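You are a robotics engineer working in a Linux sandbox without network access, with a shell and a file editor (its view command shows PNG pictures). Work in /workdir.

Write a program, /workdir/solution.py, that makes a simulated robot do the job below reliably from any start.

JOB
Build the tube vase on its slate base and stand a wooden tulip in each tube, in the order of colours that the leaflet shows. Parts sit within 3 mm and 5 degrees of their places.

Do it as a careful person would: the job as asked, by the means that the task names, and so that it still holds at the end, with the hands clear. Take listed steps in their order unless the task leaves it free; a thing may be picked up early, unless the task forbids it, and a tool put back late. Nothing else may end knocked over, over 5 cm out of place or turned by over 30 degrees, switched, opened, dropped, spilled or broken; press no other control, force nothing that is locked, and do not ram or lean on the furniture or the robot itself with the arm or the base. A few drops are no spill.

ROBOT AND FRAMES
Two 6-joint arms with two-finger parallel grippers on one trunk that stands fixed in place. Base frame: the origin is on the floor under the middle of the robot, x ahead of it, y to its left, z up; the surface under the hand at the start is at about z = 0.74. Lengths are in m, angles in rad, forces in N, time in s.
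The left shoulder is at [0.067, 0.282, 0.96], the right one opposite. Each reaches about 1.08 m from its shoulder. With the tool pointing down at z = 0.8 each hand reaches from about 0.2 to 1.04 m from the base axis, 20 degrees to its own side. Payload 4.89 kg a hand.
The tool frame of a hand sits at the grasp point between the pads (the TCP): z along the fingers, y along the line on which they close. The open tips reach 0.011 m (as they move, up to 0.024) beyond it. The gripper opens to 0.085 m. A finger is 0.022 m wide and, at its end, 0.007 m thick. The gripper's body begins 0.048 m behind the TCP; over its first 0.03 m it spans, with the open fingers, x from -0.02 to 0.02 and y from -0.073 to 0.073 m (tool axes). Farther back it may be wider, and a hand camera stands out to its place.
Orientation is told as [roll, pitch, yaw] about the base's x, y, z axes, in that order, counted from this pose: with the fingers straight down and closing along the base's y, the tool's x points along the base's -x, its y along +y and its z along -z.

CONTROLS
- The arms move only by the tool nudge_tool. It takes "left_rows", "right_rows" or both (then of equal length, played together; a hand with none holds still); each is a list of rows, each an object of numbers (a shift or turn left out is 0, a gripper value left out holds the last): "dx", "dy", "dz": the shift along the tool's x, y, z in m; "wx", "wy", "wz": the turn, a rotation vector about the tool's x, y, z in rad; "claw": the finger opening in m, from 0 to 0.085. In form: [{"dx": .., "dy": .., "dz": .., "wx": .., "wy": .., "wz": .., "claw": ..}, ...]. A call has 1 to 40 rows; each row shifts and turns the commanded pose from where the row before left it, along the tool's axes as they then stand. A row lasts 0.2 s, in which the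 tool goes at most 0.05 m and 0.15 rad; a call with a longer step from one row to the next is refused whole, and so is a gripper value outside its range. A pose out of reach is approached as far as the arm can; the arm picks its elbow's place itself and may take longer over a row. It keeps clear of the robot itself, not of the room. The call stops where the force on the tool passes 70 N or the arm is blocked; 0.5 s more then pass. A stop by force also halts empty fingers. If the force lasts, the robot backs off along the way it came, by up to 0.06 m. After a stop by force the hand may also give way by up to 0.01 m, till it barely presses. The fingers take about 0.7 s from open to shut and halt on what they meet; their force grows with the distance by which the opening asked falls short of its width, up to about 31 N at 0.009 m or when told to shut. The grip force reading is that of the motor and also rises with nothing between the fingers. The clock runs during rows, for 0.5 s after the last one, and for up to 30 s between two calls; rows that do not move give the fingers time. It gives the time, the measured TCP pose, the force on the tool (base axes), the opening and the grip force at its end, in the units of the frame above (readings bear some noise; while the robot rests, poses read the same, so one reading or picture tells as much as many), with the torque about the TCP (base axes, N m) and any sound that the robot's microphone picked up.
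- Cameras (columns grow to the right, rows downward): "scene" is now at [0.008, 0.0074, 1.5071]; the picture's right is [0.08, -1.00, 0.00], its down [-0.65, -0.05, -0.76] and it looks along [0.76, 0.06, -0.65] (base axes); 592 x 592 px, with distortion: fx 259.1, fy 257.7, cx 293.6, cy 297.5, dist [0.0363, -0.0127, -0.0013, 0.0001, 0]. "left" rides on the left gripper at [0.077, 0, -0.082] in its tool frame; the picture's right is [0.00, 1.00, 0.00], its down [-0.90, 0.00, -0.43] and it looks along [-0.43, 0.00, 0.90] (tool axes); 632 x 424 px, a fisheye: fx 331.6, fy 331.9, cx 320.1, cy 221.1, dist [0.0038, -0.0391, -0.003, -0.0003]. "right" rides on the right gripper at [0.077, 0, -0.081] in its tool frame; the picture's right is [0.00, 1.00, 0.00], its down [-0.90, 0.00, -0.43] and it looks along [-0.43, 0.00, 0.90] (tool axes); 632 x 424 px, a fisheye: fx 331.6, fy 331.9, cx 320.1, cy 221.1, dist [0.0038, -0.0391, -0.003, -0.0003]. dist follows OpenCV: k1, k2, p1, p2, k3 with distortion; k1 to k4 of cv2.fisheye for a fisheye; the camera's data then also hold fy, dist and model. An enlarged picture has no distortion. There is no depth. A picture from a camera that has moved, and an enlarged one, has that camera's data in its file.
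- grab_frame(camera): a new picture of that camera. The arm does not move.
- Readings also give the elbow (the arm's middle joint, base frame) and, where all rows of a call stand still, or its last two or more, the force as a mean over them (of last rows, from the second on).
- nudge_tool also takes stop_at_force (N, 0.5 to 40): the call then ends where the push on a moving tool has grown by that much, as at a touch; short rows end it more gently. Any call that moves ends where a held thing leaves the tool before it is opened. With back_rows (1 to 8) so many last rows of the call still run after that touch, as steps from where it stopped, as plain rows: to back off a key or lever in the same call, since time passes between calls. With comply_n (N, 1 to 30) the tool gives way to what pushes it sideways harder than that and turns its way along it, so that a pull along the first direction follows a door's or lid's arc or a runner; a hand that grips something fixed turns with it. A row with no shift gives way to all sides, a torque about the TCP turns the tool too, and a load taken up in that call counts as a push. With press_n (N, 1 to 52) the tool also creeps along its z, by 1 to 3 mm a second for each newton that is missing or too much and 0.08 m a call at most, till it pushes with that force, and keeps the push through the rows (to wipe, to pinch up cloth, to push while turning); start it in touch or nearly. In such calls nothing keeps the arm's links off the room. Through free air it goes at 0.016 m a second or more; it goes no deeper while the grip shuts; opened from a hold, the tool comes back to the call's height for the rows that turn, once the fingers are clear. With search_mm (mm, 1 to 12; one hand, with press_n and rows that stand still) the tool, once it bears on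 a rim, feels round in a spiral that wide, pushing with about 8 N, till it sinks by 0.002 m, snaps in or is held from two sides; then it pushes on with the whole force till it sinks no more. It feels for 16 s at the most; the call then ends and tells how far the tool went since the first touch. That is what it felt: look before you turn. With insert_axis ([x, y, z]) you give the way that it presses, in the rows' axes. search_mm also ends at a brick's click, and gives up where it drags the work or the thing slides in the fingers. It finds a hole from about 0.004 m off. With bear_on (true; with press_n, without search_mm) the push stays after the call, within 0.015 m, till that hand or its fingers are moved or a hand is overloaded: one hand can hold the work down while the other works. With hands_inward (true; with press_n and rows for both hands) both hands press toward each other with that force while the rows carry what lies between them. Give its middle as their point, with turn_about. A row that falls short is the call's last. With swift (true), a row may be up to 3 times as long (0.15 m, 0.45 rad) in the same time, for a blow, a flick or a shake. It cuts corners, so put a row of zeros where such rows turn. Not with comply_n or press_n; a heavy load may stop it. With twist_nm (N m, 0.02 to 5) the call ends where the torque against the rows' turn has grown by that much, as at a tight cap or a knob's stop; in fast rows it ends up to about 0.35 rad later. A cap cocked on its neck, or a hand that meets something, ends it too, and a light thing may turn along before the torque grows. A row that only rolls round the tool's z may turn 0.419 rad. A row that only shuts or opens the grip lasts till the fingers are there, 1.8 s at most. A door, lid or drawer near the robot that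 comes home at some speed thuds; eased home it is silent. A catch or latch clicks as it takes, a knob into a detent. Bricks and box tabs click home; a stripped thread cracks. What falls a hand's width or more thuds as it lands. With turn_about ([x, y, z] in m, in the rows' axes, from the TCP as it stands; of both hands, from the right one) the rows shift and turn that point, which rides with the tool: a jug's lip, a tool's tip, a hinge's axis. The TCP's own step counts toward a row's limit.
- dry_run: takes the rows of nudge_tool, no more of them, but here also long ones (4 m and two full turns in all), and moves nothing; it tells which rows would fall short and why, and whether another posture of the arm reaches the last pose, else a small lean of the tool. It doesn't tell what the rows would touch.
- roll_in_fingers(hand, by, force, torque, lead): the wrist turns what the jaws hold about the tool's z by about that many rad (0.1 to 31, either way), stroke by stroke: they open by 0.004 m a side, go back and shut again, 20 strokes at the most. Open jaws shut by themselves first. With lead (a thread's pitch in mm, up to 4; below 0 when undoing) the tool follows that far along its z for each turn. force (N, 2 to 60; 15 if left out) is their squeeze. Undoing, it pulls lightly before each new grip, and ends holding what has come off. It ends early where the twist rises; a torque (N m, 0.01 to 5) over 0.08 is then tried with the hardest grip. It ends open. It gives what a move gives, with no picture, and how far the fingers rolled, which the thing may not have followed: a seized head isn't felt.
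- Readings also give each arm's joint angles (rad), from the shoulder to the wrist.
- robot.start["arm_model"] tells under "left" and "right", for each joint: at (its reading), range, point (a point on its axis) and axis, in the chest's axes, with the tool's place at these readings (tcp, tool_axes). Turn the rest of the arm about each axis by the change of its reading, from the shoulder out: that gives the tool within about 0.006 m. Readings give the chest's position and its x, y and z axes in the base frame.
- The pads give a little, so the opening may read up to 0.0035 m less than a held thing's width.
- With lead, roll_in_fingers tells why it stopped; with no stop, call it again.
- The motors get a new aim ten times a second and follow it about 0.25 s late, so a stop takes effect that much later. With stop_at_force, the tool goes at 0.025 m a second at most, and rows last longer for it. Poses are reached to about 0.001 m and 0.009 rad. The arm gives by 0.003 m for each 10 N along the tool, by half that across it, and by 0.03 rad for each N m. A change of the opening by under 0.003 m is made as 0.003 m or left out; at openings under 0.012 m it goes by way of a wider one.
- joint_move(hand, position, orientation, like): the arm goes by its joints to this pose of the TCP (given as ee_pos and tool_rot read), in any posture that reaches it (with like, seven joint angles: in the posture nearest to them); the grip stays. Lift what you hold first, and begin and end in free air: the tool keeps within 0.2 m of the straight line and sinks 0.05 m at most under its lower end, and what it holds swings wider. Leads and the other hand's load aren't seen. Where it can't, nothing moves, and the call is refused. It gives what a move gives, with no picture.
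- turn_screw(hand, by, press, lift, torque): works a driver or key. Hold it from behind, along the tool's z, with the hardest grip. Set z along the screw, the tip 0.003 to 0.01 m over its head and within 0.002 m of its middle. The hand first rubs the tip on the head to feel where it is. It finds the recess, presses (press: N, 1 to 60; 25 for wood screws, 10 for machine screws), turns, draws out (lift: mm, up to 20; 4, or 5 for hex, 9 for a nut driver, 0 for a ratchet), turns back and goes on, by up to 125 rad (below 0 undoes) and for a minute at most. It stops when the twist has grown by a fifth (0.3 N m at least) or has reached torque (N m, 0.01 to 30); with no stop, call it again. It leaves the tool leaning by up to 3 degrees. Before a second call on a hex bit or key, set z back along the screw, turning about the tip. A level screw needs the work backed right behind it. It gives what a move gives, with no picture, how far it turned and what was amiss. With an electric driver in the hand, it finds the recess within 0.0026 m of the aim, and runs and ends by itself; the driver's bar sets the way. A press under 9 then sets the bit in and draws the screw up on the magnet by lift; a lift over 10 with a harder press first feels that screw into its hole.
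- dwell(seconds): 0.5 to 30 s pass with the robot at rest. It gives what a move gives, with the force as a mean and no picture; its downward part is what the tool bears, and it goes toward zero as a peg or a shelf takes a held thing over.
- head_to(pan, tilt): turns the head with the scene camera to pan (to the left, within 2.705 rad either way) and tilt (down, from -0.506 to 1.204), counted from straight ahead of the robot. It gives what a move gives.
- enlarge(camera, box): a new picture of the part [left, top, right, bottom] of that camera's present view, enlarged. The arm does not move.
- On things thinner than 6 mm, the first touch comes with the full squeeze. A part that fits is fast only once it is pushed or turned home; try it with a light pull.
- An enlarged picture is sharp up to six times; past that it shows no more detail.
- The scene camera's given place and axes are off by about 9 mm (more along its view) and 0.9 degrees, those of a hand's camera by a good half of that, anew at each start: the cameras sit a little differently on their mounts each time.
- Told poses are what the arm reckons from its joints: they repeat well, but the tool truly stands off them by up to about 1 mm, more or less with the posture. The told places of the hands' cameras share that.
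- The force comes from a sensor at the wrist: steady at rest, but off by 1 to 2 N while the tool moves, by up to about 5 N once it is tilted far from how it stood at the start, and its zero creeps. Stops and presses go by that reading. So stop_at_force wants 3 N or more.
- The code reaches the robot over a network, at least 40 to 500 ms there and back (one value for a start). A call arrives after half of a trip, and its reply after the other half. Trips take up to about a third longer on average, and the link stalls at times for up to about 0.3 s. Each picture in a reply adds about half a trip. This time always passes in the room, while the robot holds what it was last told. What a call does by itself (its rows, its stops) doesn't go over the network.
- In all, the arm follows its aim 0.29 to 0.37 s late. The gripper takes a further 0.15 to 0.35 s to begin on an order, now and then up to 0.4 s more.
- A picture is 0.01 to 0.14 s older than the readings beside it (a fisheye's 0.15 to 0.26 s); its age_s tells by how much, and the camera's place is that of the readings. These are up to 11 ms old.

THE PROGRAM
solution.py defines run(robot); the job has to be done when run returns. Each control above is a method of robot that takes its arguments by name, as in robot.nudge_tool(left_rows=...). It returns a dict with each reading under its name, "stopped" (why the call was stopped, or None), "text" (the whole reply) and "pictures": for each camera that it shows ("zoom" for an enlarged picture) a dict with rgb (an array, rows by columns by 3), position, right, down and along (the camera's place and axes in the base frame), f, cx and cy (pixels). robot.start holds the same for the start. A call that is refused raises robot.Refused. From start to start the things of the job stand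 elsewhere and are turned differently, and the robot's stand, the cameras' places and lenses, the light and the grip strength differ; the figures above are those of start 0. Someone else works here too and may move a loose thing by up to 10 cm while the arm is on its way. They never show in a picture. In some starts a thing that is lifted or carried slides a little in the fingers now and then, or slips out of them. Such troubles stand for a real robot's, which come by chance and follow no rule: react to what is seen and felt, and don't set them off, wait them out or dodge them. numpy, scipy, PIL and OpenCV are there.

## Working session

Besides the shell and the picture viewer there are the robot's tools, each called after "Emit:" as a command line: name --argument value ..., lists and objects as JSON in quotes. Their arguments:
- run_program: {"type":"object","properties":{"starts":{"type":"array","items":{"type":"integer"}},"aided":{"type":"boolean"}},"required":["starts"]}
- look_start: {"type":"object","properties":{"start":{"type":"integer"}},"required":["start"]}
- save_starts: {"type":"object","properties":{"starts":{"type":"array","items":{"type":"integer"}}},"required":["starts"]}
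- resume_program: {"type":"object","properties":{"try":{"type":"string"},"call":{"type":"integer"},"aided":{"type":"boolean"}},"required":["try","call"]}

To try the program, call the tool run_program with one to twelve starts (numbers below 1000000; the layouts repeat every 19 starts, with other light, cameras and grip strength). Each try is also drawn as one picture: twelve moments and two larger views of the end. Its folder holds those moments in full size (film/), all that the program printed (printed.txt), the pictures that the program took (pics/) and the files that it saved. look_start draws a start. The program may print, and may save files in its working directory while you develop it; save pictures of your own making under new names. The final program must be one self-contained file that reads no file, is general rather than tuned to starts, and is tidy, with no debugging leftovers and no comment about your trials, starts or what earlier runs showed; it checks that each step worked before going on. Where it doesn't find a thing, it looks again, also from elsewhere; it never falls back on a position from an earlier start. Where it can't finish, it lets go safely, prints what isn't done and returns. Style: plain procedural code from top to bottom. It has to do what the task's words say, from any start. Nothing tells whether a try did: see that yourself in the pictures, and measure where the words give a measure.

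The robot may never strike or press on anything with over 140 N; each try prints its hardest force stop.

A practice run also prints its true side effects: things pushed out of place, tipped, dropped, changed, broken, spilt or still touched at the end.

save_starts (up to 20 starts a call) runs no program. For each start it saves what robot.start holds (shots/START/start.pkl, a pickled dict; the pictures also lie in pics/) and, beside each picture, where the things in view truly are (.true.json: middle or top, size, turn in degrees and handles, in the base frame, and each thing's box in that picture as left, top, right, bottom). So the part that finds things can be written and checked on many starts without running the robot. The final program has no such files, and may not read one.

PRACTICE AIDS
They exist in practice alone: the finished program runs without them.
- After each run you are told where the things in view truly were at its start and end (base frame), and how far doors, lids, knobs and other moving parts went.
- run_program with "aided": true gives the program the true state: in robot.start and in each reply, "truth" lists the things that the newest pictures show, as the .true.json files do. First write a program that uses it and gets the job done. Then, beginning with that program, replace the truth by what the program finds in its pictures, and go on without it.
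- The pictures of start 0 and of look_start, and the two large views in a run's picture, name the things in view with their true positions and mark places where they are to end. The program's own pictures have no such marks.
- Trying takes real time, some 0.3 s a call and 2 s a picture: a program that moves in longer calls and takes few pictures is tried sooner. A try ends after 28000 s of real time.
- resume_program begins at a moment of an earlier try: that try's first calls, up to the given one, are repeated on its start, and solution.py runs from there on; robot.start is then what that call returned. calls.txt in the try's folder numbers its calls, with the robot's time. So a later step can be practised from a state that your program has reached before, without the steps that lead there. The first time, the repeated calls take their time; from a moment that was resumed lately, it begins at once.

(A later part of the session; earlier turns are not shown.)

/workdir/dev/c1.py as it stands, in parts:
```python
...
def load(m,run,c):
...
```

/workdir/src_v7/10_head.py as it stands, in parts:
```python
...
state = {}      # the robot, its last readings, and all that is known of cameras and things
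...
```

```bash
cd /workdir; cat src/60_plan.py; cat dev/log.py dev/rec.py dev/lean.py
```

```text
# ---------------------------------------------------------------------------------------------
# Choosing the hand and the grip
# ---------------------------------------------------------------------------------------------

CLEAR = 0.03        # the fingers come down on a part, and leave it, straight over this height
CARRY = 0.045       # how far over its place a part is lifted, and how far over its opening it arrives

# For each kind of part: the room beside it for the open fingers, how far over its opening it is lined up,
# the push that seats it, in how many turns about its z it is the same, and the heights over its seat at
# which it enters an opening.
ROOM = {"upright": 0.009, "wide rail": 0.007, "narrow rail": 0.007, "tube": 0.008, "tulip": 0.009}
HOVER = {"upright": 0.008, "wide rail": 0.008, "narrow rail": 0.008, "tube": 0.008, "tulip": 0.018}
PUSH = {"upright": 14, "wide rail": 14, "narrow rail": 14, "tube": 8, "tulip": 4}
TURNS = {"upright": 2, "wide rail": 2, "narrow rail": 2, "tube": 24, "tulip": 24}
ENTRIES = {"upright": (TENON,), "wide rail": (UPRIGHT_TOP - LOWER_STEP, UPPER_STEP - LOWER_STEP),
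           "narrow rail": (UPRIGHT_TOP - UPPER_STEP,), "tulip": (TUBE_LENGTH - TUBE_FLOOR,),
           "tube": tuple(step + SOCKET_DEPTH for step in (UPPER_STEP + RAIL_HEIGHT, LOWER_STEP + RAIL_HEIGHT, 0.0))}


def width_of(kind, held_at):
    """How wide a part is between the fingers."""
    if kind == "upright":
        return 0.012 if abs(held_at[1, 1]) > 0.7 else 0.038
    return {"wide rail": 0.056, "narrow rail": 0.042, "tube": 2 * TUBE_RADIUS, "tulip": 2 * STEM_RADIUS}[kind]


def opening_for(kind, held_at, leaving=False):
    """How far the fingers open round a part; they leave a tulip widely, because it then leans on the rim of its tube."""
    return 0.045 if leaving and kind == "tulip" else width_of(kind, held_at) + 2 * ROOM[kind]


def grip(kind, lean, low, depth, along=0.0, spin=0.0):
    """The tool's pose in a part's frame: the pads reach down to `low`, and `depth` past the part's middle."""
    tips = turn(z=spin) @ shift(along, 0, low + depth * np.cos(lean) + 0.011 * abs(np.sin(lean))) @ turn(y=-lean) @ DOWN
    return tips @ shift(z=depth - finger_reach(width_of(kind, tips)))


def tip_grip(kind, lean, low):
    """A grip by the very tips, for a part that lies on the table."""
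    past = {"upright": 0.004, "tube": 0.0095, "tulip": 0.006}[kind]
    return grip(kind, lean, low, (past - 0.011 * abs(np.cos(lean))) / abs(np.sin(lean)), spin=np.pi / 2 * (kind == "upright"))


def grips_of(kind, fallen):
    """The grips by which a kind of part can be brought to its seat, each with a price."""
    if fallen:
        low, best = {"upright": (0.06, 1.0), "tube": (TUBE_LENGTH - 0.021, 0.9), "tulip": (LEAF_FOOT - 0.025, 1.35)}[kind]
        return [(tip_grip(kind, side * lean, low), 0.5 * abs(lean - best) + 0.2 * (side < 0))
                for lean in (0.9, 1.05, 1.2, 1.35, 1.5) for side in (1, -1)]
    if kind == "upright":
        return [(grip(kind, lean, low, 0.014), 0.3 * abs(lean - 0.5) + price)
                for lean in (-0.3, 0.0, 0.25, 0.5, 0.7, 0.9, 1.1) for low, price in ((0.064, 0.0), (0.078, 0.15))]
    if kind == "tube":
        return [(grip(kind, lean, TUBE_LENGTH - 0.021, 0.009), 0.5 * abs(lean - 0.7)) for lean in (0.0, 0.3, 0.5, 0.7, 0.9, 1.1)]
    if kind == "tulip":
        return [(grip(kind, lean, LEAF_FOOT - 0.025, 0.009), 0.5 * abs(lean - 1.3)) for lean in (1.05, 1.2, 1.35, 1.5)]
    return [(grip(kind, lean, 0.002, 0.005, along, np.pi / 2), abs(lean - 0.1) + 12 * abs(along))
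            for lean in (-0.4, -0.2, 0.0, 0.2, 0.4, 0.6) for along in (0.0, -0.024, 0.024, -0.05, 0.05)]


def has_fallen(name):
    pose = pose_of(name)
    if kind_of(name) == "tulip":
        return apply(pose, (0, 0, 0.13))[2] < state["table"] + 0.024
    return kind_of(name) in SLENDER and pose[2, 2] < 0.7


def raised(pose, height):
    return shift(z=height) @ pose


def lowest_tip(kind, held_at):
    """How far down along a part the finger tips reach."""
    return apply(held_at, [(x, 0, finger_reach(width_of(kind, held_at))) for x in (-0.011, 0.011)])[:, 2].min()


def last_height(kind, held_at):
    """How far over its seat a part is let go, because lower down the fingers would meet the rim of its opening."""
    return max(0.0, ENTRIES[kind][0] + 0.0025 - lowest_tip(kind, held_at)) if kind in ("tube", "tulip") else 0.0


def way_out(hand, tool, opening, boxes, rise):
    """The cost and the end of the best way for empty fingers from a grip: up by `rise`, then up or back."""
    balls, best = gripper_balls(opening), (np.inf, None)
    if crowding(hand, [tool], balls, boxes) < np.inf:
        for share in (0.0, 0.5, 1.0) if rise else (1.0,):
            end = shift(*0.08 * unit(np.array([0, 0, 1 - share]) - share * tool[:3, 2])) @ raised(tool, rise)
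            cost = crowding(hand, way_through([tool, raised(tool, rise), end], 0.025), balls, boxes) + 0.1 * abs(share - 0.5)
            best = min(best, (cost, end), key=lambda way: way[0])
    return best


def awkwardness(hand, tool):
    """A small price for a wrist that is turned away from the way the arm comes."""
    outward = tool[:2, 3] - state["shoulder"][hand][:2]
    return 0.08 * (lean_and_spin(tool)[1] - np.arctan2(outward[1], outward[0])) ** 2


def best_pick(hand, name, held_at, boxes):
    """The cost, the grip in the part's frame and the stand-off pose for taking a part by one of its like grips.
    A grip that has been tried before costs more."""
    kind, options = kind_of(name), [(np.inf, None, None)]
    for step in range(TURNS[kind]):
        turned = turn(z=2 * np.pi * step / TURNS[kind]) @ held_at
        tool = pose_of(name) @ turned
        if tool[2, 2] < -0.3:
            cost, stand_off = way_out(hand, tool, opening_for(kind, held_at), boxes, CLEAR)
            cost += sum(apart(tool, tried) < 0.012 and angle_between(tool, tried) < 0.2 for tried in state["tried"])
            options.append((cost + awkwardness(hand, tool) + 5 * tool[2, 1] ** 2, turned, stand_off))
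    return min(options, key=lambda option: option[0])


def best_place(hand, kind, held_at, seat, boxes):
    """The cost, the turn of the part about its z and the way out, for setting it on its seat by this grip."""
    options = [(np.inf, None, None)]
    for step in range(TURNS[kind]):
        spin = turn(z=2 * np.pi * step / TURNS[kind])
        tool = seat @ spin @ held_at
        last = raised(tool, last_height(kind, held_at))
        way = way_through([last, raised(tool, ENTRIES[kind][0] + CARRY)], 0.025)
        cost = crowding(hand, way, gripper_balls(width_of(kind, held_at)), boxes)
        if cost < np.inf:
            leaving, stand_off = way_out(hand, last, opening_for(kind, held_at, leaving=True), boxes, 0.0 if kind == "tulip" else CLEAR)
            options.append((cost + leaving / 2 + awkwardness(hand, tool), spin, stand_off))
    return min(options, key=lambda option: option[0])


def best_plan(names, seat):
    """The part of these, the hand, the grip and the stand-off pose that bring it to its seat with the most room."""
    best, least, kind = None, np.inf, kind_of(names[0])
    for fallen in {has_fallen(name) for name in names}:
        for hand, (held_at, price) in itertools.product(HANDS, grips_of(kind, fallen)):
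            if price < least:
                price += best_place(hand, kind, held_at, seat, obstacles(names if len(names) == 1 else ()))[0]
            for name in names:
                if price < least and has_fallen(name) == fallen:
                    cost, turned, stand_off = best_pick(hand, name, held_at, obstacles([name]))
                    if price + cost < least:
                        best, least = (name, hand, turned, stand_off), price + cost
    log('plan', least, best and best[:2], best and lean_and_spin(pose_of(best[0]) @ best[2]))
    return best


def best_rescue(names):
    """A plan for merely getting hold of one of these parts, where none can go straight to its seat."""
    kind, options = kind_of(names[0]), [(np.inf, None)]
    lows = {"upright": (0.042, 0.066), "tube": (0.005, 0.03, 0.06, 0.09, 0.115), "tulip": (0.04, 0.08, 0.12)}.get(kind, ())
    for name, hand, low, slant, side in itertools.product(names, HANDS, lows, np.arange(-0.9, 1.0, 0.3), (1, -1)):
        cost, turned, stand_off = best_pick(hand, name, tip_grip(kind, side * (np.pi / 2 + slant), low), obstacles([name]))
        options.append((cost + 0.3 * abs(slant) + 3 * abs(low - np.mean(lows)), (name, hand, turned, stand_off)))
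    log('rescue', min(option[0] for option in options))
    return min(options, key=lambda option: option[0])[1]


def free_spots():
    """Places on the table where the kit lay, before the block and the slate, and on top of these two."""
    tops = [apply(pose_of(name), (0, 0, SHAPES[name]["height"])) for name in ("block", "slate")]
    return tops + [np.array([state["near bound"] + ahead, y, state["table"]]) for ahead in (0.03, 0.08, 0.13)
                   for y in np.arange(tops[0][1] - 0.05, tops[1][1] + 0.11, 0.05)]


def propped(pose, angle):
    """A lying tulip's pose with its head lifted by this angle, or its foot if the angle is below zero."""
    end = shift(*apply(pose, (0, 0, HEAD_MIDDLE if angle < 0 else 0.0)))
    return end @ turn(*angle * unit(np.cross(pose[:3, 2], (0, 0, 1)))) @ inverse(end) @ pose


def swung_back(hand):
    """How the held tulip would lie in the fingers at the angle at which it was taken."""
    name, hold = state["held"][hand]
    origin, taken_at = state["taken from"][name]
    first, pinch = inverse(taken_at) @ origin, pinch_of(hand)
    return pinch @ turn(y=np.arctan2(first[0, 2], first[2, 2]) - np.arctan2(hold[0, 2], hold[2, 2])) @ inverse(pinch) @ hold


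def way_down(hand, rest, angle, boxes, cost):
    """The cost, the part's pose, and the tool's poses at the first touch, at letting go and standing off, for resting
    the held part like this. A tulip that has swung in the fingers comes down at an angle; its lower end then levers it back."""
    name, hold = state["held"][hand]
    touch = last = propped(rest, angle) @ inverse(hold)
    if angle:
        last = raised(rest @ inverse(swung_back(hand)), 0.003)
        cost += abs(angle) + crowding(hand, way_through([touch, last]), gripper_balls(finger_gap(hand)), boxes)
    leaving, stand_off = way_out(hand, last, finger_gap(hand) + 2 * ROOM[kind_of(name)], boxes, CLEAR)
    return cost + leaving, rest, touch, last, stand_off


def best_spot(hand, rest, angle, boxes):
    """The best way down for resting the held part like this on free ground."""
    name, hold = state["held"][hand]
    kind, load, best = kind_of(name), part_balls(kind_of(name)), (np.inf,)
    spins = [rest @ turn(z=2 * np.pi * step / TURNS[kind]) for step in range(TURNS[kind])]
    rest = min(spins, key=lambda pose: round((propped(pose, angle) @ inverse(hold))[2, 2], 3))
    for part in [shift(*place) @ rest for place in free_spots()]:
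        tool = propped(part, angle) @ inverse(hold)
        if tool[2, 2] < -0.3 and corners_of(kind, part)[:, 0].min() > state["near bound"] - 0.005:
            cost = awkwardness(hand, tool) + 0.5 * (part[2, 2] < 0.7)
            cost += crowding(hand, [raised(tool, 0.008)], np.c_[apply(hold, load[:, :3]), load[:, 3]], boxes, room=0.03)
            if cost < best[0]:
                best = min(best, way_down(hand, part, angle, boxes, cost), key=lambda way: way[0])
    return best


def ways_to_rest(hand):
    """The ways down for the held part, the best first; where it came from is preferred."""
    name, boxes, ways = state["held"][hand][0], obstacles(), []
    kind, (origin, taken_at) = kind_of(name), state["taken from"][name]
    for angle in (0.0, -0.15, 0.15, -0.3, 0.3, -0.45, 0.45, -0.6, 0.6, -0.75) if kind == "tulip" else (0.0,):
        ways += [way_down(hand, origin, angle, boxes, -3.0)] + [best_spot(hand, rest, angle, boxes) for rest in rests_of(kind, 30)]
    ways = sorted((way for way in ways if way[0] < np.inf), key=lambda way: way[0])
    log('rests', [round(way[0], 1) for way in ways[:12]])
    return [way[1:] for way in ways[:12]] + [(origin, taken_at, taken_at, raised(taken_at, 0.08))]


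def _fmt(v):
    if isinstance(v, str): return v
    if isinstance(v, (bool, np.bool_)) or v is None: return str(v)
    try:
        a = np.asarray(v, float)
    except Exception:
        return '(' + ' '.join(_fmt(x) for x in v) + ')' if isinstance(v, (tuple, list)) else str(v)
    if a.ndim == 0: return '%.4g' % a
    return '[' + ' '.join(_fmt(x) for x in np.round(a, 4)) + ']'
def log(*items):
    LOG.append('#%s ' % state.get('call', 0) + ' '.join(_fmt(v) for v in items))
    if ECHO: print(LOG[-1])
LOG = []; ECHO = False

_TN = {'slate': ('slate base', 0.012), 'upright': ('oak upright', 0.0505), 'wide rail': ('wide rail', 0.006), 'narrow rail': ('narrow rail', 0.006), 'tube': ('glass tube', 0.069), 'tulip': ('wooden tulip', 0.1245), 'vase': ('slate base', 0.012), 'block': ('none', 0)}
def truth_error(kind, pose):
    n, h = _TN[kind]; c = apply(pose, (0, 0, h))
    ts = [t for t in state.get('truth') or [] if t['name'] == n]
    if not ts: return 'T?'
    t = min(ts, key=lambda t: np.linalg.norm(c - t['centre']))
    e = (c - t['centre']) * 1000
    return 'E(%.1f %.1f %.1f tilt %s)' % (*e, t['tilt'])

SNAP = None
def snapshot():
    import pickle
    keep = {k: v for k, v in state.items() if k not in ('robot', 'truth', 'readings')}
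    keep['lens'] = {c: {**p, 'rgb': p['rgb'].shape} for c, p in state['lens'].items()}
    if not ECHO: pickle.dump(keep, open('snap_%d.pkl' % state.get('call', 0), 'wb'))
    log('snapshot')
def resumed(robot):
    if SNAP is None: return False
    import pickle, base64
    state.clear(); state.update(pickle.loads(base64.b64decode(SNAP)))
    state['lens'] = {c: {**p, 'rgb': np.zeros(p['rgb'], np.uint8)} for c, p in state['lens'].items()}
    state.setdefault('tried', []); state.setdefault('knocked', False); state.setdefault('near bound', 0.55)
    state['robot'] = robot; state['readings'] = robot.dwell(seconds=0.5)
    return True


# ---- development recorder ----
import pickle, time, traceback
_inner_run = run
class _Recorder:
    def __init__(self, robot):
        self._r = robot; self.start = robot.start; self.Refused = robot.Refused
        self.log = [('start', None, self._slim(robot.start))]
    def _slim(self, r):
        r = dict(r)
        r['pictures'] = {k: {a: (cv2.imencode('.png', b, [16, 1])[1] if a == 'rgb' else b) for a, b in v.items()} for k, v in r.get('pictures', {}).items()}
        return r
    def __getattr__(self, name):
        def call(**kw):
            r = getattr(self._r, name)(**kw)
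            self.log.append((name, kw, self._slim(r)))
            n = len(self.log) - 1
            if n > 1500: raise RuntimeError('too many calls')
            if r.get('truth'): state['truth'] = r['truth']
            extra = [l for l in r['text'].split('\n') if name in ('nudge_tool', 'dwell') and not l.startswith(('time_s', 'left_', 'right_', 'chest', 'head pan', 'stops so', 'left joints', 'right joints'))]
            extra = [l.replace('the force on the tool changed by as much as was asked; the commanded pose now lies on the row\'s line, as far along as the tool got', 'force') for l in extra]
            if extra: LOG.append('   #%d t=%.0f ' % (n, r.get('time_s', 0)) + ' | '.join(extra)[:400])
            state['call'] = n
            return r
        return call
def run(robot):
    rec = _Recorder(robot)
    try:
        _inner_run(rec)
    except Exception:
        LOG.append(traceback.format_exc()); print('CRASH', traceback.format_exc().strip().split('\n')[-1])
    open('log.txt', 'w').write('\n'.join(LOG) + '\n')
    pickle.dump({k: state.get(k) for k in ('correction', 'things', 'table', 'mount', 'places', 'held', 'backdrop', 'left bound', 'keep over', 'colours', 'wanted')}, open('state.pkl', 'wb'))
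    pickle.dump(rec.log, open('rec.pkl', 'wb'))
"""true offsets (mm) and tilts of the tulips that stand in tubes, at the last time that they were seen"""
import pickle,sys,glob,numpy as np
for d in sorted(sum((glob.glob('/workdir/runs/%s*'%a) for a in sys.argv[1:]),[])):
    rec=pickle.load(open(d+'/rec.pkl','rb')); out={}
    for n,(name,kw,r) in enumerate(rec[-60:]):
        T=r.get('truth') or []
        tubes=[t for t in T if t['name']=='glass tube']
        for t in T:
            if t['name']=='wooden tulip' and abs(t['centre'][2]-0.886)<0.004 and tubes:
                u=min(tubes,key=lambda u:np.hypot(*np.subtract(u['centre'],t['centre'])[:2]))
                o=np.subtract(t['centre'],u['centre'])[:2]*1000
                if np.hypot(*o)<15: out[round(u['centre'][1],2)]=(*np.round(o).astype(int).tolist(),t['tilt'],t['yaw'])
    print(d.split('/')[-1],[out[k] for k in sorted(out)])
```

```bash
cd /workdir; sh dev/survey_only.sh; ls runs | tail -15; cat src/50_survey.py | head -150
```

```text
040_start146
040_start147
040_start148
041_start143
042_start149
042_start150
042_start151
042_start152
042_start153
042_start154
042_start155
042_start156
042_start157
042_start158
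043_start154
# ---------------------------------------------------------------------------------------------
# Finding the flat parts and calibrating the cameras on them
# ---------------------------------------------------------------------------------------------

FLAT = ("wide rail", "narrow rail", "slate", "block")


def pose_of(name):
    return state["things"][name]["pose"]


def kind_of(name):
    return state["things"][name]["kind"]


def note(name, kind, pose):
    state["things"][name] = {"kind": kind, "pose": pose}


def lose(name, kind, pose):
    """Notes that a thing has to be sought, and where it was last."""
    note(name, kind, None)
    state["last seen"][name] = pose


def boxes_of(names):
    return [box for name in names if pose_of(name) is not None
            for box in placed_boxes(kind_of(name), pose_of(name))]


def all_but(*names):
    """The boxes of all other things that one cannot see through."""
    return boxes_of(name for name, thing in state["things"].items()
                    if name not in names and not SHAPES[thing["kind"]].get("clear") and thing["kind"] != "rest")


def begin(robot):
    start = robot.start
    state.clear()
    state.update({"robot": robot, "readings": start, "table": 0.74, "things": {}, "keep over": 0.16, "far bound": 0.0,
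                  "held": {hand: None for hand in HANDS}, "backdrop": [], "places": {}, "last seen": {},
                  "taken from": {}, "tried": [], "knocked": False, "colours": {}, "lens": dict(start["pictures"]),
                  "correction": {camera: np.eye(4) for camera in CAMERAS}})
    state["aim"] = {hand: tool_pose(hand) for hand in HANDS}
    state["mount"] = {hand: inverse(tool_pose(hand)) @ told_pose(start["pictures"][hand]) for hand in HANDS}
    state["shoulder"] = {hand: np.add(start["chest position"], start["arm_model"][hand]["point"][0]) for hand in HANDS}
    arm = arm_balls("left", tool_pose("left")[None])[0][0]
    state["left bound"] = max(state["shoulder"]["left"][1] + 0.13, (arm[:, 1] + arm[:, 3]).max() + 0.01)


def turn_head(pan, tilt):
    state["robot"].head_to(pan=pan, tilt=tilt)
    state["lens"]["scene"] = state["robot"].grab_frame(camera="scene")["pictures"]["scene"]


def fit_alone(picture, kind, guess, cover):
    """Fits a flat part to one picture whose camera is not calibrated yet, and so may be nearer or farther."""
    toward = unit(camera_pose(picture)[:3, 3] - guess[:3, 3])
    trials = [shift(*step * toward) @ guess for step in np.arange(-0.032, 0.033, 0.008)]
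    trials = [search([picture], kind, trial, trial, (0.008, 0.008, 0, 0, 0, 0.035), 0.0015, cover) for trial in trials]
    pose = trials[np.argmax(likeness(picture, kind, guess, np.array(trials), 0.0015, cover))]
    return refine([picture], kind, pose, pose, np.array([0.02, 0.02, 0.02, 0.015, 0.02, 0.1]), cover)


def find_flat_parts():
    """A first, rough look for the slate, the rails and the block, by the scene camera and else by a hand's."""
    looks = [("scene", 0.0, 0.45), ("scene", -0.2, 0.35), ("scene", 0.15, 0.35), ("right", -0.15, 0.35), ("left", 0.1, 0.35)]
    for camera, aside, width in looks:
        place = np.array([0.75, aside - 0.05, state["table"]])
        if camera != "scene":
            view(camera, place, 0.45, lean=0.3)
        picture = photograph(camera, patch(place, width * 0.7, width, 0.0))
        if camera != "scene":
            park(camera)
        while missing := [kind for kind in FLAT if kind not in state["things"]]:
            poses = [scan(picture, kind, place, 0.42, np.radians(np.arange(-90, 270 if kind == "block" else 90, 2)), all_but()) for kind in missing]
            shares = [fit_alone(picture, kind, pose, all_but())[1] for kind, pose in zip(missing, poses)]
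            log('flat', missing, shares)
            best = np.argmax(shares)
            if shares[best] < 0.42:
                break
            note(missing[best], missing[best], poses[best])
        else:
            return
    raise Impasse("not found: " + ", ".join(missing))


def sightings_in(picture, rough):
    """The flat parts as this one picture shows them: name, pose before the camera, and weights for its error."""
    found = []
    for name in FLAT:
        pose = pose_of(name)
        if in_view(picture, to_pixels(picture, corners_of(name, pose))).mean() < 0.7:
            continue
        if rough:
            guess = scan(picture, name, pose[:3, 3], 0.07, yaw_of(pose) + np.radians(np.arange(-6, 7, 2)))
            pose, share, information = fit_alone(picture, name, guess, ())
        else:
            pose, share, information = refine([picture], name, pose, pose, np.array([3, 3, 3, 2, 4, 10]) / 1000, all_but(name))
        if share > 0.45:
            error = inverse(information + np.eye(6)) + np.diag([0.0004] * 3 + [0.0015] * 3) ** 2
            found.append((picture, name, inverse(camera_pose(picture)) @ pose, np.linalg.cholesky(inverse(error)).T))
    return found


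def calibrate(sightings):
    """Solves for how each camera sits on its mount, for the table's height and for the flat parts' poses."""
    cameras = list(state["correction"])

    def unpack(values):
        corrections = {camera: step_of(values[6 * i:6 * i + 6]) for i, camera in enumerate(cameras)}
        poses = {name: shift(x, y, values[18]) @ turn(z=yaw) for name, (x, y, yaw) in zip(FLAT, values[19:].reshape(-1, 3))}
        return corrections, poses

    def misfits(values):
        corrections, poses = unpack(values)
        errors = [weights @ twist_of(inverse(picture["told"] @ corrections[picture["camera"]] @ seen) @ poses[name])
                  for picture, name, seen, weights in sightings]
        usual = np.r_[[0.015] * 3, [0.025] * 3, ([0.008] * 3 + [0.015] * 3) * 2]
        return np.r_[np.ravel(errors), values[:18] / usual, (values[18] - 0.74) / 0.002]

    values = np.concatenate([twist_of(state["correction"][camera]) for camera in cameras] + [[state["table"]]]
                            + [[*pose_of(name)[:2, 3], yaw_of(pose_of(name))] for name in FLAT])
    for loss in ("soft_l1", "cauchy"):
        values = least_squares(misfits, values, loss=loss, f_scale=2.0, x_scale=0.001).x
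    state["correction"], poses = unpack(values)
    state["table"] = values[18]
    for name in FLAT:
        note(name, name, poses[name])
    return np.abs(misfits(values)[:6 * len(sightings)]).reshape(-1, 6).max(axis=1) < 6


def calibration_views(hand):
    """Pictures of the rails and the slate with the wrist turned and leant in different ways."""
    pictures, inward = [], -SIDE[hand] * np.pi / 2
    for distance, heading, lean, spin in ((0.34, 0.0, 0.1, 0.0), (0.3, 0.0, 0.0, inward), (0.36, inward, 0.5, inward),
                                          (0.36, inward, 0.45, -inward), (0.3, 0.0, 0.0, -inward), (0.38, 0.0, 0.6, 0.0)):
        middle = np.mean([pose_of(name)[:3, 3] for name in ("slate", "narrow rail")], axis=0)
        if view(hand, middle, distance, heading, lean, spin):
            near = [name for name in FLAT[:3] if np.linalg.norm(pose_of(name)[:3, 3] - middle) < 0.2]
            pictures.append(photograph(hand, np.vstack([corners_of(name, pose_of(name), 0.015) for name in near])))
    return pictures
```

Emit:
run_program --starts '[154]' --aided true

```text
start 154: the program ran to its end; ended at 180 s after 138 calls; force stops 0; side effects: none; picture: runs/044_start154/film.png
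truly, at the start (base frame, m): slate base middle [0.773, 0.011, 0.752], turned -92.0 degrees; oak upright middle [0.723, -0.248, 0.822], turned -87.0 degrees; oak upright middle [0.726, -0.328, 0.822], turned -87.0 degrees; wide rail middle [0.567, -0.069, 0.746], turned -80.0 degrees; narrow rail middle [0.668, -0.002, 0.746], turned -89.0 degrees; glass tube middle [0.653, -0.309, 0.809], turned -15.0 degrees; wooden tulip middle [0.723, 0.316, 0.77], turned -89.0 degrees; glass tube middle [0.925, -0.05, 0.809], turned 76.0 degrees; wooden tulip middle [0.725, 0.216, 0.77], turned -89.0 degrees; glass tube middle [0.835, -0.194, 0.809], turned -58.0 degrees; wooden tulip middle [0.722, 0.416, 0.77], turned -89.0 degrees; glass tube middle [0.582, -0.278, 0.809], turned 120.0 degrees; wooden tulip middle [0.724, 0.266, 0.77], turned -89.0 degrees; glass tube middle [0.879, -0.247, 0.809], turned -127.0 degrees; wooden tulip middle [0.723, 0.366, 0.77], turned -89.0 degrees; tube block middle [0.757, -0.307, 0.756], turned -87.0 degrees
truly, at the end (base frame, m): slate base middle [0.773, 0.011, 0.752], turned -92.0 degrees; oak upright middle [0.723, -0.248, 0.822], turned -87.0 degrees; oak upright middle [0.726, -0.328, 0.822], turned -87.0 degrees; wide rail middle [0.567, -0.069, 0.746], turned -80.0 degrees; narrow rail middle [0.668, -0.002, 0.746], turned -89.0 degrees; glass tube middle [0.653, -0.309, 0.809], turned -15.0 degrees; wooden tulip middle [0.723, 0.316, 0.77], turned -89.0 degrees; glass tube middle [0.925, -0.05, 0.809], turned 76.0 degrees; wooden tulip middle [0.725, 0.216, 0.77], turned -89.0 degrees; glass tube middle [0.835, -0.194, 0.809], turned -58.0 degrees; wooden tulip middle [0.722, 0.416, 0.77], turned -89.0 degrees; glass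 tube middle [0.582, -0.278, 0.809], turned 120.0 degrees; wooden tulip middle [0.724, 0.266, 0.77], turned -89.0 degrees; glass tube middle [0.879, -0.247, 0.809], turned -127.0 degrees; wooden tulip middle [0.723, 0.366, 0.77], turned -89.0 degrees; dipping dish middle [0.676, -0.516, 0.756], turned 180.0 degrees
Not done: the left upright, the right upright, the wide rail, the narrow rail, the first tube from the left, the second tube from the left, the third tube from the left, the fourth tube from the left, the fifth tube from the left, the first tulip from the right, the second tulip from the right, the third tulip from the right, the fourth tulip from the right, the fifth tulip from the right.
```

```bash
cd /workdir; python - <<'P'
import pickle,numpy as np
st=pickle.load(open('runs/044_start154/state.pkl','rb'))
for n,t in st['things'].items(): print(n, None if t['pose'] is None else np.round(t['pose'][:3,3],3), None if t['pose'] is None else round(t['pose'][2,2],2))
P
cat runs/041_start143/log.txt | grep "seated\|head g\|hang\|height\|set \|RESULT\|TROUBLE\|watch"; cat dev/u3.py
```

```text
narrow rail [ 0.669 -0.002  0.74 ] 1.0
wide rail [ 0.567 -0.068  0.74 ] 1.0
slate [0.774 0.012 0.74 ] 1.0
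block [ 0.758 -0.307  0.74 ] 1.0
leaflet [0.889 0.217 0.747] 1.0
first upright [ 0.723 -0.248  0.772] 1.0
second upright [ 0.727 -0.328  0.772] 1.0
tube 1 [ 0.926 -0.049  0.74 ] 1.0
tube 2 [ 0.654 -0.308  0.74 ] 1.0
tube 3 [ 0.583 -0.277  0.74 ] 1.0
tube 4 [ 0.836 -0.194  0.74 ] 1.0
tube 5 [ 0.88  -0.246  0.74 ] 1.0
rest [0.723 0.318 0.74 ] 1.0
tulip 1 [0.599 0.365 0.769] 0.0
tulip 2 [0.6   0.216 0.769] -0.0
tulip 3 [0.597 0.415 0.769] 0.0
tulip 4 [0.6   0.315 0.769] -0.0
tulip 5 [0.599 0.267 0.769] -0.0
#24 watch 1.34 [0.8337 -0.2563 1.019] ([0.9738 0.2272 0] -1.48e-17)
#43 seated tulip 5 [1.232 -0.635 2.43] 2.422 E(-1.6 1.9 2.2 tilt 3)
#43 head grip ((7.029e-06 left ([-0.3939 -0.578 0] -0.5979)))
#51 head gap 0.0327 25.5 [0 -0.3 0.3] [0.171 -0.3797 -0.5157]
#52 watch 1.288 [0.7425 -0.2552 0.9333] ([0.7833 -0.6216 0] 1.107e-17)
#55 hang [5.032 -2.975 0.1785 6.83 -19.47 -0.0922] 0.5057 [[-17.43 -1.943 999.8] [8.877 -2.377 59.87]] E(1.6 1.4 1.7 tilt 0)
#61 hang [-0.4397 -0.1858 -0.6111 -0.809 -0.5148 -0.0349] 0.5321 [[1.626 1.407 1000] [-0.556 -1.074 60.21]] E(1.7 1.8 1.1 tilt 1)
#65 height 1.972
#70 set [0.4304 -0.6691 0.1498] [[1.254 0.7407 1000] [0.2235 -0.7583 2.114]] [0.1 -0.1 0] False
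#75 seated tulip 5 [-0.3881 -1.474 1.921] 3.009 E(0.1 2.1 1.6 tilt 4)
#75 RESULT [11.07 1.149 225.6]
#75 head grip ((7.029e-06 left ([-0.3939 -0.578 0] -0.5979)))
#83 head gap 0.0324 24.6 [0.3 -0.4 -0.2] [-0.4172 0.7518 0.1555]
#84 watch 1.238 [0.7416 -0.2536 0.9339] ([0.7833 -0.6216 0] 1.107e-17)
#86 hang [5.795 -3.508 0.4155 5.717 7.541 -0.1388] 0.5915 [[11.37 -8.096 999.9] [2.521 -1.042 60.32]] E(1.9 1.3 2.2 tilt 2)
#92 hang [-0.0454 -0.0904 -0.4075 0.6557 0.739 -0.0317] 0.5613 [[-6.049 3.874 1000] [1.737 -0.9527 59.71]] E(1.1 2.1 1.6 tilt 1)
#96 height 2.647
#101 set [-0.2126 -0.3433 0.6546] [[0.8287 6.13 1000] [-0.3486 -1.748 3.34]] [0.3 -0.2 -0.2] False
#106 seated tulip 5 [-1.452 1.383 1.772] 2.81 E(0.4 2.8 1.5 tilt 4)
#106 RESULT [8.034 6.918 225.5]
#129 watch 1.199 [0.7458 -0.2061 1.054] ([0.7833 -0.6216 0] 1.107e-17)
#148 seated tulip 2 [1.034 -3.47 1.764] 3.43 E(-1.2 1.4 1.5 tilt 3)
#148 head grip ((0.07986 left ([-0.6823 -0.155 0] -1.347)))
#156 head gap 0.0327 24.9 [-0.3 -1 0.6] [0.2671 -0.3341 0.5367]
#157 watch 1.415 [0.6013 -0.093 1.03] ([0.2955 -0.9553 0] 0.3)
#160 hang [1.292 -2.645 -0.6883 18.94 -8.555 0.0799] 0.6167 [[-12.7 -20.05 999.7] [4.604 1.565 59.82]] E(0.9 1.8 0.8 tilt 1)
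#166 hang [-0.0116 0.6169 0.1922 -5.934 3.182 -0.0319] 0.6069 [[-1.152 10.91 999.9] [0.6267 -1.825 60.48]] E(1.4 1.5 1.5 tilt 1)
#170 height 2.241
#175 set [0.4045 -0.1175 -0.0828] [[1.098 4.28 1000] [0.105 -1.096 2.196]] [-0.2 -1.1 0.1] False
#180 seated tulip 2 [1.875 -5.579 1.857] 1.104 E(0.5 0.5 1.8 tilt 3)
#180 RESULT [6.082 -6.54 225.8]
#180 head grip ((0.1675 left ([-0.6996 0.0187 0] -1.597)))
#188 head gap 0.0327 24.9 [-0.5 -0.9 0] [0.3518 0.7935 -0.1104]
#189 watch 1.342 [0.5916 -0.0346 1.03] ([0 -1 0] 3.217e-33)
#192 hang [0.5656 -3.946 -0.8537 29.56 22.67 0.0438] 0.7497 [[21.96 -26.34 999.4] [-4.293 2.703 59.56]] E(1.3 2.6 1.5 tilt 1)
#198 hang [0.2803 0.1569 0.1642 0.5085 -1.069 0.009] 0.6996 [[-7.949 -0.5312 1000] [1.946 0.7428 60.14]] E(1.0 2.6 1.1 tilt 1)
#202 height 1.935
#207 set [-0.8268 0.0985 0.5933] [[0.9792 -0.1276 1000] [-1.044 0.0507 2.524]] [-0.3 -1.5 -0.1] False
#212 seated tulip 2 [-0.3153 -3.591 2.546] 4.105 E(1.5 2.8 2.2 tilt 3)
#212 RESULT [4.058 11.84 226]
import pickle,sys
from load import *
m=module(); rec=pickle.load(open(f'/workdir/runs/{sys.argv[1]}/rec.pkl','rb')); prev=None; np.set_printoptions(suppress=True,linewidth=200)
for n in range(int(sys.argv[2]),int(sys.argv[3])):
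    name,kw,r=rec[n]
    if name=='nudge_tool' and prev is not None and kw.get('left_rows'):
        rows=kw['left_rows']
        tot=np.sum([[x.get(k,0) for k in ("dx","dy","dz","wx","wy","wz")] for x in rows],axis=0)
        m.state['readings']=r; now=m.tool_pose('left')
        print(n,len(rows),'cmd',np.round(tot*1000,1),'did',np.round(m.twist_of(m.inverse(prev)@now)*1000,1),np.round(r['left_wrist_force'],1),r['left_finger_gap'])
    if 'left_ee_pos' in r: m.state['readings']=r; prev=m.tool_pose('left')
```

```bash
cd /workdir; cat dev/shots.py dev/load.py; python dev/shots.py 041_start143 54 55 159 160 191 192
```

```text
# shots.py RUN n n n ... : montage of the recorded pictures of these calls -> v/a.png
import pickle, cv2, numpy as np, sys
rec=pickle.load(open(f'/workdir/runs/{sys.argv[1]}/rec.pkl','rb'))
ims=[]; S=480
for n in map(int,sys.argv[2:]):
    name,kw,r=rec[n]
    im=cv2.imdecode(r['pictures']['zoom']['rgb'],1)[...,::-1].copy()
    k=S/max(im.shape[:2]); im=cv2.resize(im,None,fx=k,fy=k,interpolation=cv2.INTER_AREA)[:S,:S]
    c=np.zeros((S,S,3),np.uint8); c[:im.shape[0],:im.shape[1]]=im
    cv2.putText(c,f"{n} {kw['camera']}",(5,25),0,0.8,(0,255,255),2); ims.append(c)
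while len(ims)%3: ims.append(ims[0]*0)
cv2.imwrite('/workdir/v/a.png',np.vstack([np.hstack(ims[i:i+3]) for i in range(0,len(ims),3)]))
import glob,os,sys,pickle,json,cv2,numpy as np
def source(): return ''.join(open(f).read() for f in sorted(glob.glob('/workdir/src/*.py'))+['/workdir/dev/log.py'])
def module():
    import types
    open('/tmp/sol_src.py','w').write(source())
    m=types.ModuleType('sol'); exec(compile(source(),'/tmp/sol_src.py','exec'),m.__dict__); m.ECHO=True; return m
def prep(m,pic,cam,cover=None):
    pic.update(camera=cam,told=m.told_pose(pic),cover=cover or [])
    pic['image']=cv2.GaussianBlur(pic['rgb'].astype(np.float32),(0,0),0.7); return pic
def draw(m,pic,items,scale=1,cover=()):
    im=cv2.resize(pic['rgb'][:,:,::-1].copy(),None,fx=scale,fy=scale,interpolation=cv2.INTER_CUBIC)
    for kind,pose in items:
        P,_=m.visible_edges(pic,kind,pose,cover)
        for u,v in (m.to_pixels(pic,P)+0.5)*scale-0.5: cv2.circle(im,(int(u*16),int(v*16)),10,(255,0,255),-1,cv2.LINE_AA,4)
    return im
def fat(r):
    r=dict(r); r['pictures']={k:{a:(cv2.imdecode(b,1) if a=='rgb' else b) for a,b in v.items()} for k,v in r.get('pictures',{}).items()}; return r
class End(BaseException): pass
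class Replay:
    class Refused(Exception): pass
    def __init__(s,run,stop=None):
        s.log=pickle.load(open(f'/workdir/runs/{run}/rec.pkl','rb')); s.start=fat(s.log[0][2]); s.i=0; s.stop=stop
    def __getattr__(s,name):
        def call(**kw):
            s.i+=1
            if s.i>=len(s.log) or s.log[s.i][0]!=name or (s.stop and s.i>=s.stop): raise End(f'call {s.i}: {name}')
            return fat(s.log[s.i][2])
        return call
def pictures(m,run,limit=9999,only=None):
    """all enlarged pictures of a run, prepared as photograph() does, with the call number"""
    rp=Replay(run); out=[]
    try: m.begin(rp)
    except KeyError: m.begin(Replay('040_start'+run.split('start')[1]))
    for i,(name,kw,r) in enumerate(rp.log):
        if 'left_ee_pos' in r: m.state['readings']=r
        if i>limit: break
        if name=="enlarge" and (only is None or i in only):
            p=prep(m,fat(r)['pictures']['zoom'],kw['camera'],m.covering_boxes(kw['camera'])); p['call']=i; p['truth']=r.get('truth')
            if kw['camera']!='scene': p['tool']=p['told']@m.inverse(m.state['mount'][kw['camera']]); p['gap']=m.finger_gap(kw['camera'])
            out.append(p)
    return out
```

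View /workdir/v/a.png

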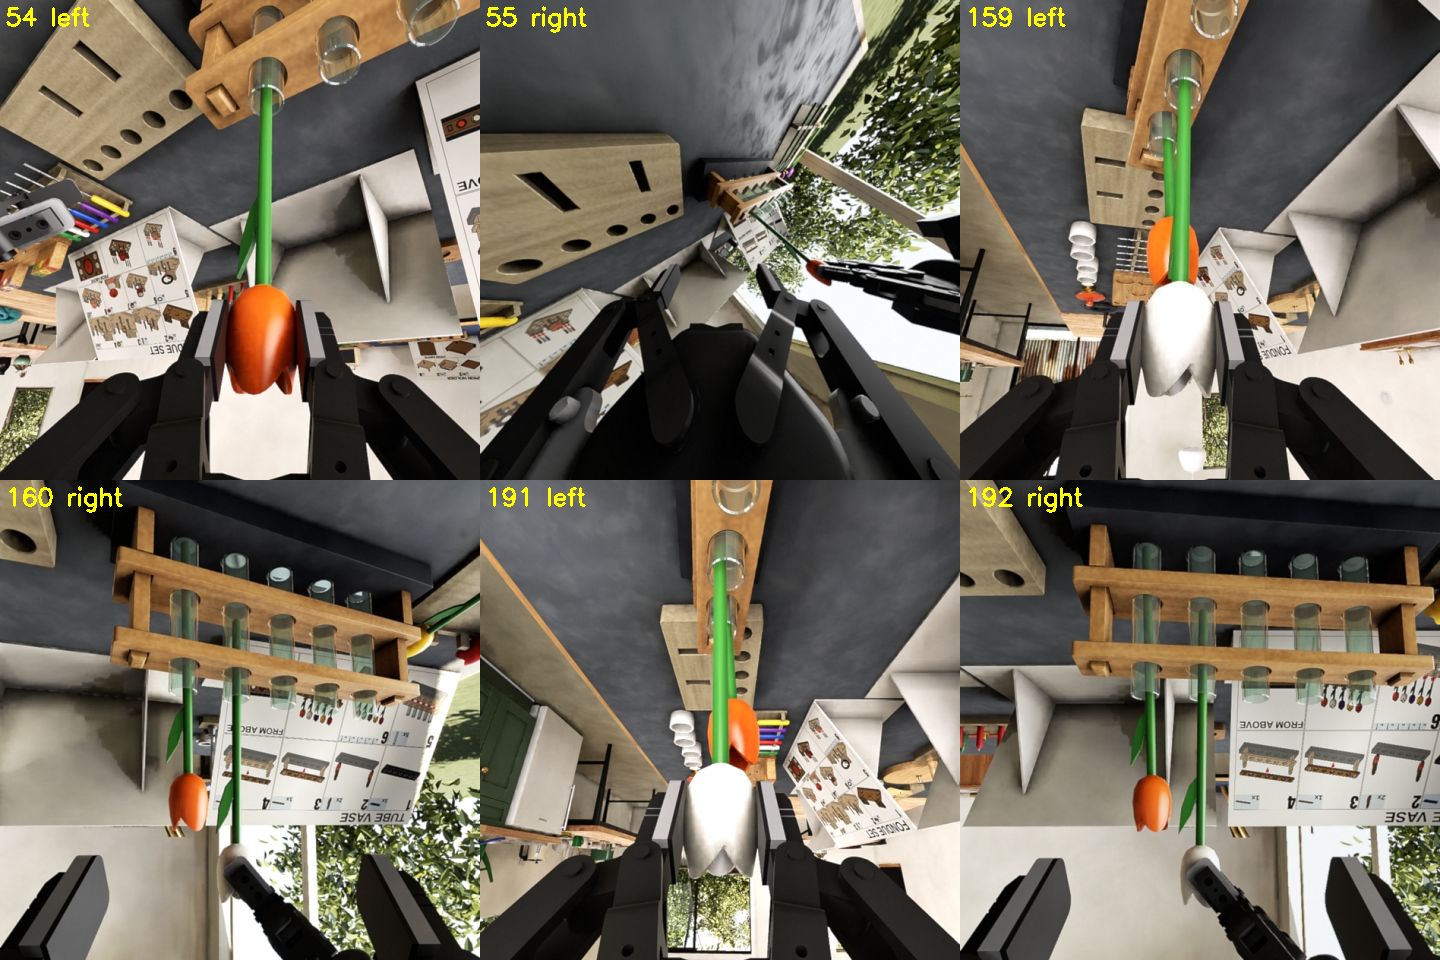

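```bash
cd /workdir; grep -n "plan\|gap \|down \|hold tulip" runs/040_start143/log.txt | tail -42 | cut -c1-220
```

```text
256:#381 plan 0.5774 (tube 2 right) ([0.1294 -0.483 0] 0.2618)
261:#394 down [-0.1852 -0.193 -0.4576] False
262:#395 gap 0.024 25 [2 2.4 0.9]
285:#421 plan 0.7597 (tulip 5 left) ([-0.0082 0.2209 0] 0.03704)
291:#434 down [-0.6728 -0.0002 0.0554] False
292:#435 gap 0.0076 24.3 [-0.2 -0.9 -0.1]
293:#439 hold tulip 5 [0.2889 0.6209 1.544 -0.0053 2.519 -0.3126] [1.097 0.9544] E(-0.2 1.3 0.5 tilt 91) E(0.0 2.0 2.0 tilt 91)
296:#443 hold tulip 5 [-0.4746 -0.3682 1.343 1.446 -8.908 0.0008] [0.7643 0.6646] E(-0.6 1.9 0.4 tilt 0) E(-1.0 1.6 1.7 tilt 0)
301:#447 hold tulip 5 [1.764 0.0254 0.4247 1.546 14.19 -0.0163] [0.7079 0.6156] E(-0.3 1.7 2.1 tilt 1) E(1.3 1.6 2.5 tilt 1)
306:#451 hold tulip 5 [-1.076 -0.1754 -0.4669 1.203 -0.8779 0.0038] [0.7317 0.6363] E(1.5 1.2 2.9 tilt 1) E(0.4 1.1 2.4 tilt 1)
310:#458 hold tulip 5 [-1.157 0.2638 0.0381 0.1557 -1.521 -0.0022] [0.7096 0.617] E(-0.1 1.3 2.2 tilt 1) E(-1.2 1.7 2.3 tilt 1)
317:#463 plan 0.7025 (tulip 2 left) ([-0.0105 0.2204 0] 0.04773)
322:#474 down [0.4654 0.5704 -0.095] False
323:#475 gap 0.0076 24.7 [-0.1 -0.9 -0.5]
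324:#479 hold tulip 2 [0.8427 0.3881 1.915 -0.0066 5.679 -0.8092] [0.9872 0.8585] E(-1.2 0.9 -1.2 tilt 90) E(-0.4 1.3 0.8 tilt 90)
327:#483 hold tulip 2 [-0.2134 -0.0613 0.3827 1.647 -5.709 -0.0069] [0.8038 0.6989] E(0.0 1.1 0.2 tilt 0) E(-0.1 1.1 0.6 tilt 0)
331:#487 hold tulip 2 [1.058 -0.1873 2.357 0.8913 11.83 -0.0045] [0.6925 0.6021] E(-0.1 2.0 0.9 tilt 0) E(0.7 1.5 3.3 tilt 0)
336:#491 hold tulip 2 [-0.6671 -0.2457 -0.4561 0.1193 -0.2998 0.002] [0.6835 0.5944] E(1.6 1.5 2.8 tilt 0) E(0.9 1.5 2.4 tilt 0)
340:#498 hold tulip 2 [-1.758 0.022 -0.3578 0.2182 -11.15 0.0018] [0.4649 0.4043] E(0.6 1.5 2.9 tilt 1) E(-1.0 2.1 2.5 tilt 1)
347:#503 plan 1.26 (tulip 4 left) ([0.2486 0.2333 0] 0.06833)
353:#516 down [-0.0384 -0.1548 -0.1002] False
354:#517 gap 0.0076 24.9 [-0.1 -0.5 -0.4]
355:#521 hold tulip 4 [-0.6625 -0.5204 4.024 0.0048 2.22 0.9213] [1.022 0.8826] E(0.3 2.1 -2.3 tilt 90) E(-0.3 1.6 1.7 tilt 90)
358:#525 hold tulip 4 [0.3483 -0.3193 0.7138 1.273 -5.822 0.0053] [0.8735 0.7596] E(0.1 2.1 -0.3 tilt 0) E(0.4 1.7 0.3 tilt 0)
362:#529 hold tulip 4 [0.8712 -0.1715 2.482 0.963 8.338 0.0045] [0.6792 0.5906] E(0.5 1.7 1.0 tilt 0) E(1.1 1.2 3.5 tilt 0)
367:#533 hold tulip 4 [0.0402 -0.1991 -0.4208 0.5246 1.183 0.0049] [0.6447 0.5606] E(0.9 1.5 3.0 tilt 0) E(0.9 1.3 2.6 tilt 0)
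371:#540 hold tulip 4 [-2.084 -0.0635 -0.6537 0.0909 4.229 -0.0006] [0.4756 0.4136] E(1.6 0.8 2.3 tilt 0) E(-0.4 1.5 1.6 tilt 0)
378:#545 plan 1.351 (tulip 1 left) ([-0.2651 0.2139 0] 0.005728)
383:#558 down [0.3627 0.2201 0.541] False
384:#559 gap 0.0081 25.1 [-0.2 -0.6 -0.3]
385:#563 hold tulip 1 [-1.58 -0.1079 -0.1911 0.0052 16.06 1.02] [0.9513 0.9013] E(0.8 1.3 0.6 tilt 90) E(-0.8 1.2 0.6 tilt 90)
388:#567 hold tulip 1 [-1.781 0.4505 1.533 2.696 -17.64 0.03] [0.7466 0.6548] E(1.7 0.1 -0.4 tilt 1) E(0.4 1.1 1.2 tilt 1)
392:#571 hold tulip 1 [1.757 -0.1096 1.642 2.169 8.649 0.0007] [0.6703 0.5869] E(-0.1 2.2 1.1 tilt 0) E(1.4 1.5 2.8 tilt 0)
397:#575 hold tulip 1 [-1.211 -0.1253 0.0272 1.465 8.181 -0.0194] [0.7263 0.6316] E(1.1 0.6 3.2 tilt 0) E(-0.1 1.0 3.2 tilt 0)
401:#582 hold tulip 1 [-2.116 -0.0147 1.61 0.8405 -13.23 0.0048] [0.5981 0.5201] E(0.1 1.5 3.0 tilt 1) E(-1.8 2.3 4.6 tilt 1)
408:#587 plan 0.555 (tulip 3 left) ([-0.0078 0.2209 0] 0.0354)
413:#600 down [0.2462 -0.4247 -0.125] False
414:#601 gap 0.0076 24.7 [0.1 -0.6 -0.4]
415:#605 hold tulip 3 [0.0331 -1.297 2.899 0.0163 4.752 0.5409] [1.035 0.8998] E(-0.9 0.9 -1.1 tilt 90) E(-0.8 -0.4 1.9 tilt 90)
420:#609 hold tulip 3 [1.135 1.522 1.417 2.128 12.3 -0.018] [0.6373 0.5767] E(-0.7 1.3 0.0 tilt 0) E(1.1 2.0 1.5 tilt 0)
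425:#613 hold tulip 3 [-1.001 -0.2819 1.142 0.4865 -8.304 0.0047] [0.6878 0.5981] E(0.2 1.5 1.1 tilt 1) E(-0.7 1.8 2.2 tilt 1)
429:#620 hold tulip 3 [-1.623 0.4059 0.3044 0.7905 -13.19 -0.008] [0.429 0.373] E(-0.3 2.2 2.4 tilt 0) E(-1.3 3.4 2.7 tilt 0)
```

```bash
cd /workdir; python - <<'P'
import pickle
rec=pickle.load(open('runs/040_start143/rec.pkl','rb'))
for n in range(421,464): print(n,rec[n][0],(rec[n][1] or {}).get('camera',''),end='; ')
P
python dev/shots.py 040_start143 428 438 446 447 457 458
```

```text
421 enlarge right; 422 nudge_tool ; 423 nudge_tool ; 424 enlarge left; 425 nudge_tool ; 426 nudge_tool ; 427 nudge_tool ; 428 nudge_tool ; 429 enlarge left; 430 nudge_tool ; 431 nudge_tool ; 432 nudge_tool ; 433 nudge_tool ; 434 nudge_tool ; 435 nudge_tool ; 436 nudge_tool ; 437 enlarge scene; 438 enlarge left; 439 enlarge right; 440 nudge_tool ; 441 enlarge scene; 442 enlarge left; 443 enlarge right; 444 nudge_tool ; 445 nudge_tool ; 446 enlarge left; 447 enlarge right; 448 nudge_tool ; 449 enlarge right; 450 enlarge left; 451 enlarge right; 452 nudge_tool ; 453 nudge_tool ; 454 nudge_tool ; 455 nudge_tool ; 456 nudge_tool ; 457 enlarge left; 458 enlarge right; 459 nudge_tool ; 460 nudge_tool ; 461 enlarge scene; 462 enlarge left; 463 enlarge right; Traceback (most recent call last):
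  File "/workdir/dev/shots.py", line 7, in <module>
    im=cv2.imdecode(r['pictures']['zoom']['rgb'],1)[...,::-1].copy()
                    ~~~~~~~~~~~~~^^^^^^^^
KeyError: 'zoom'
```

```bash
cd /workdir; python dev/shots.py 040_start143 424 438 446 447 457 458
```

```text
(no output)
```

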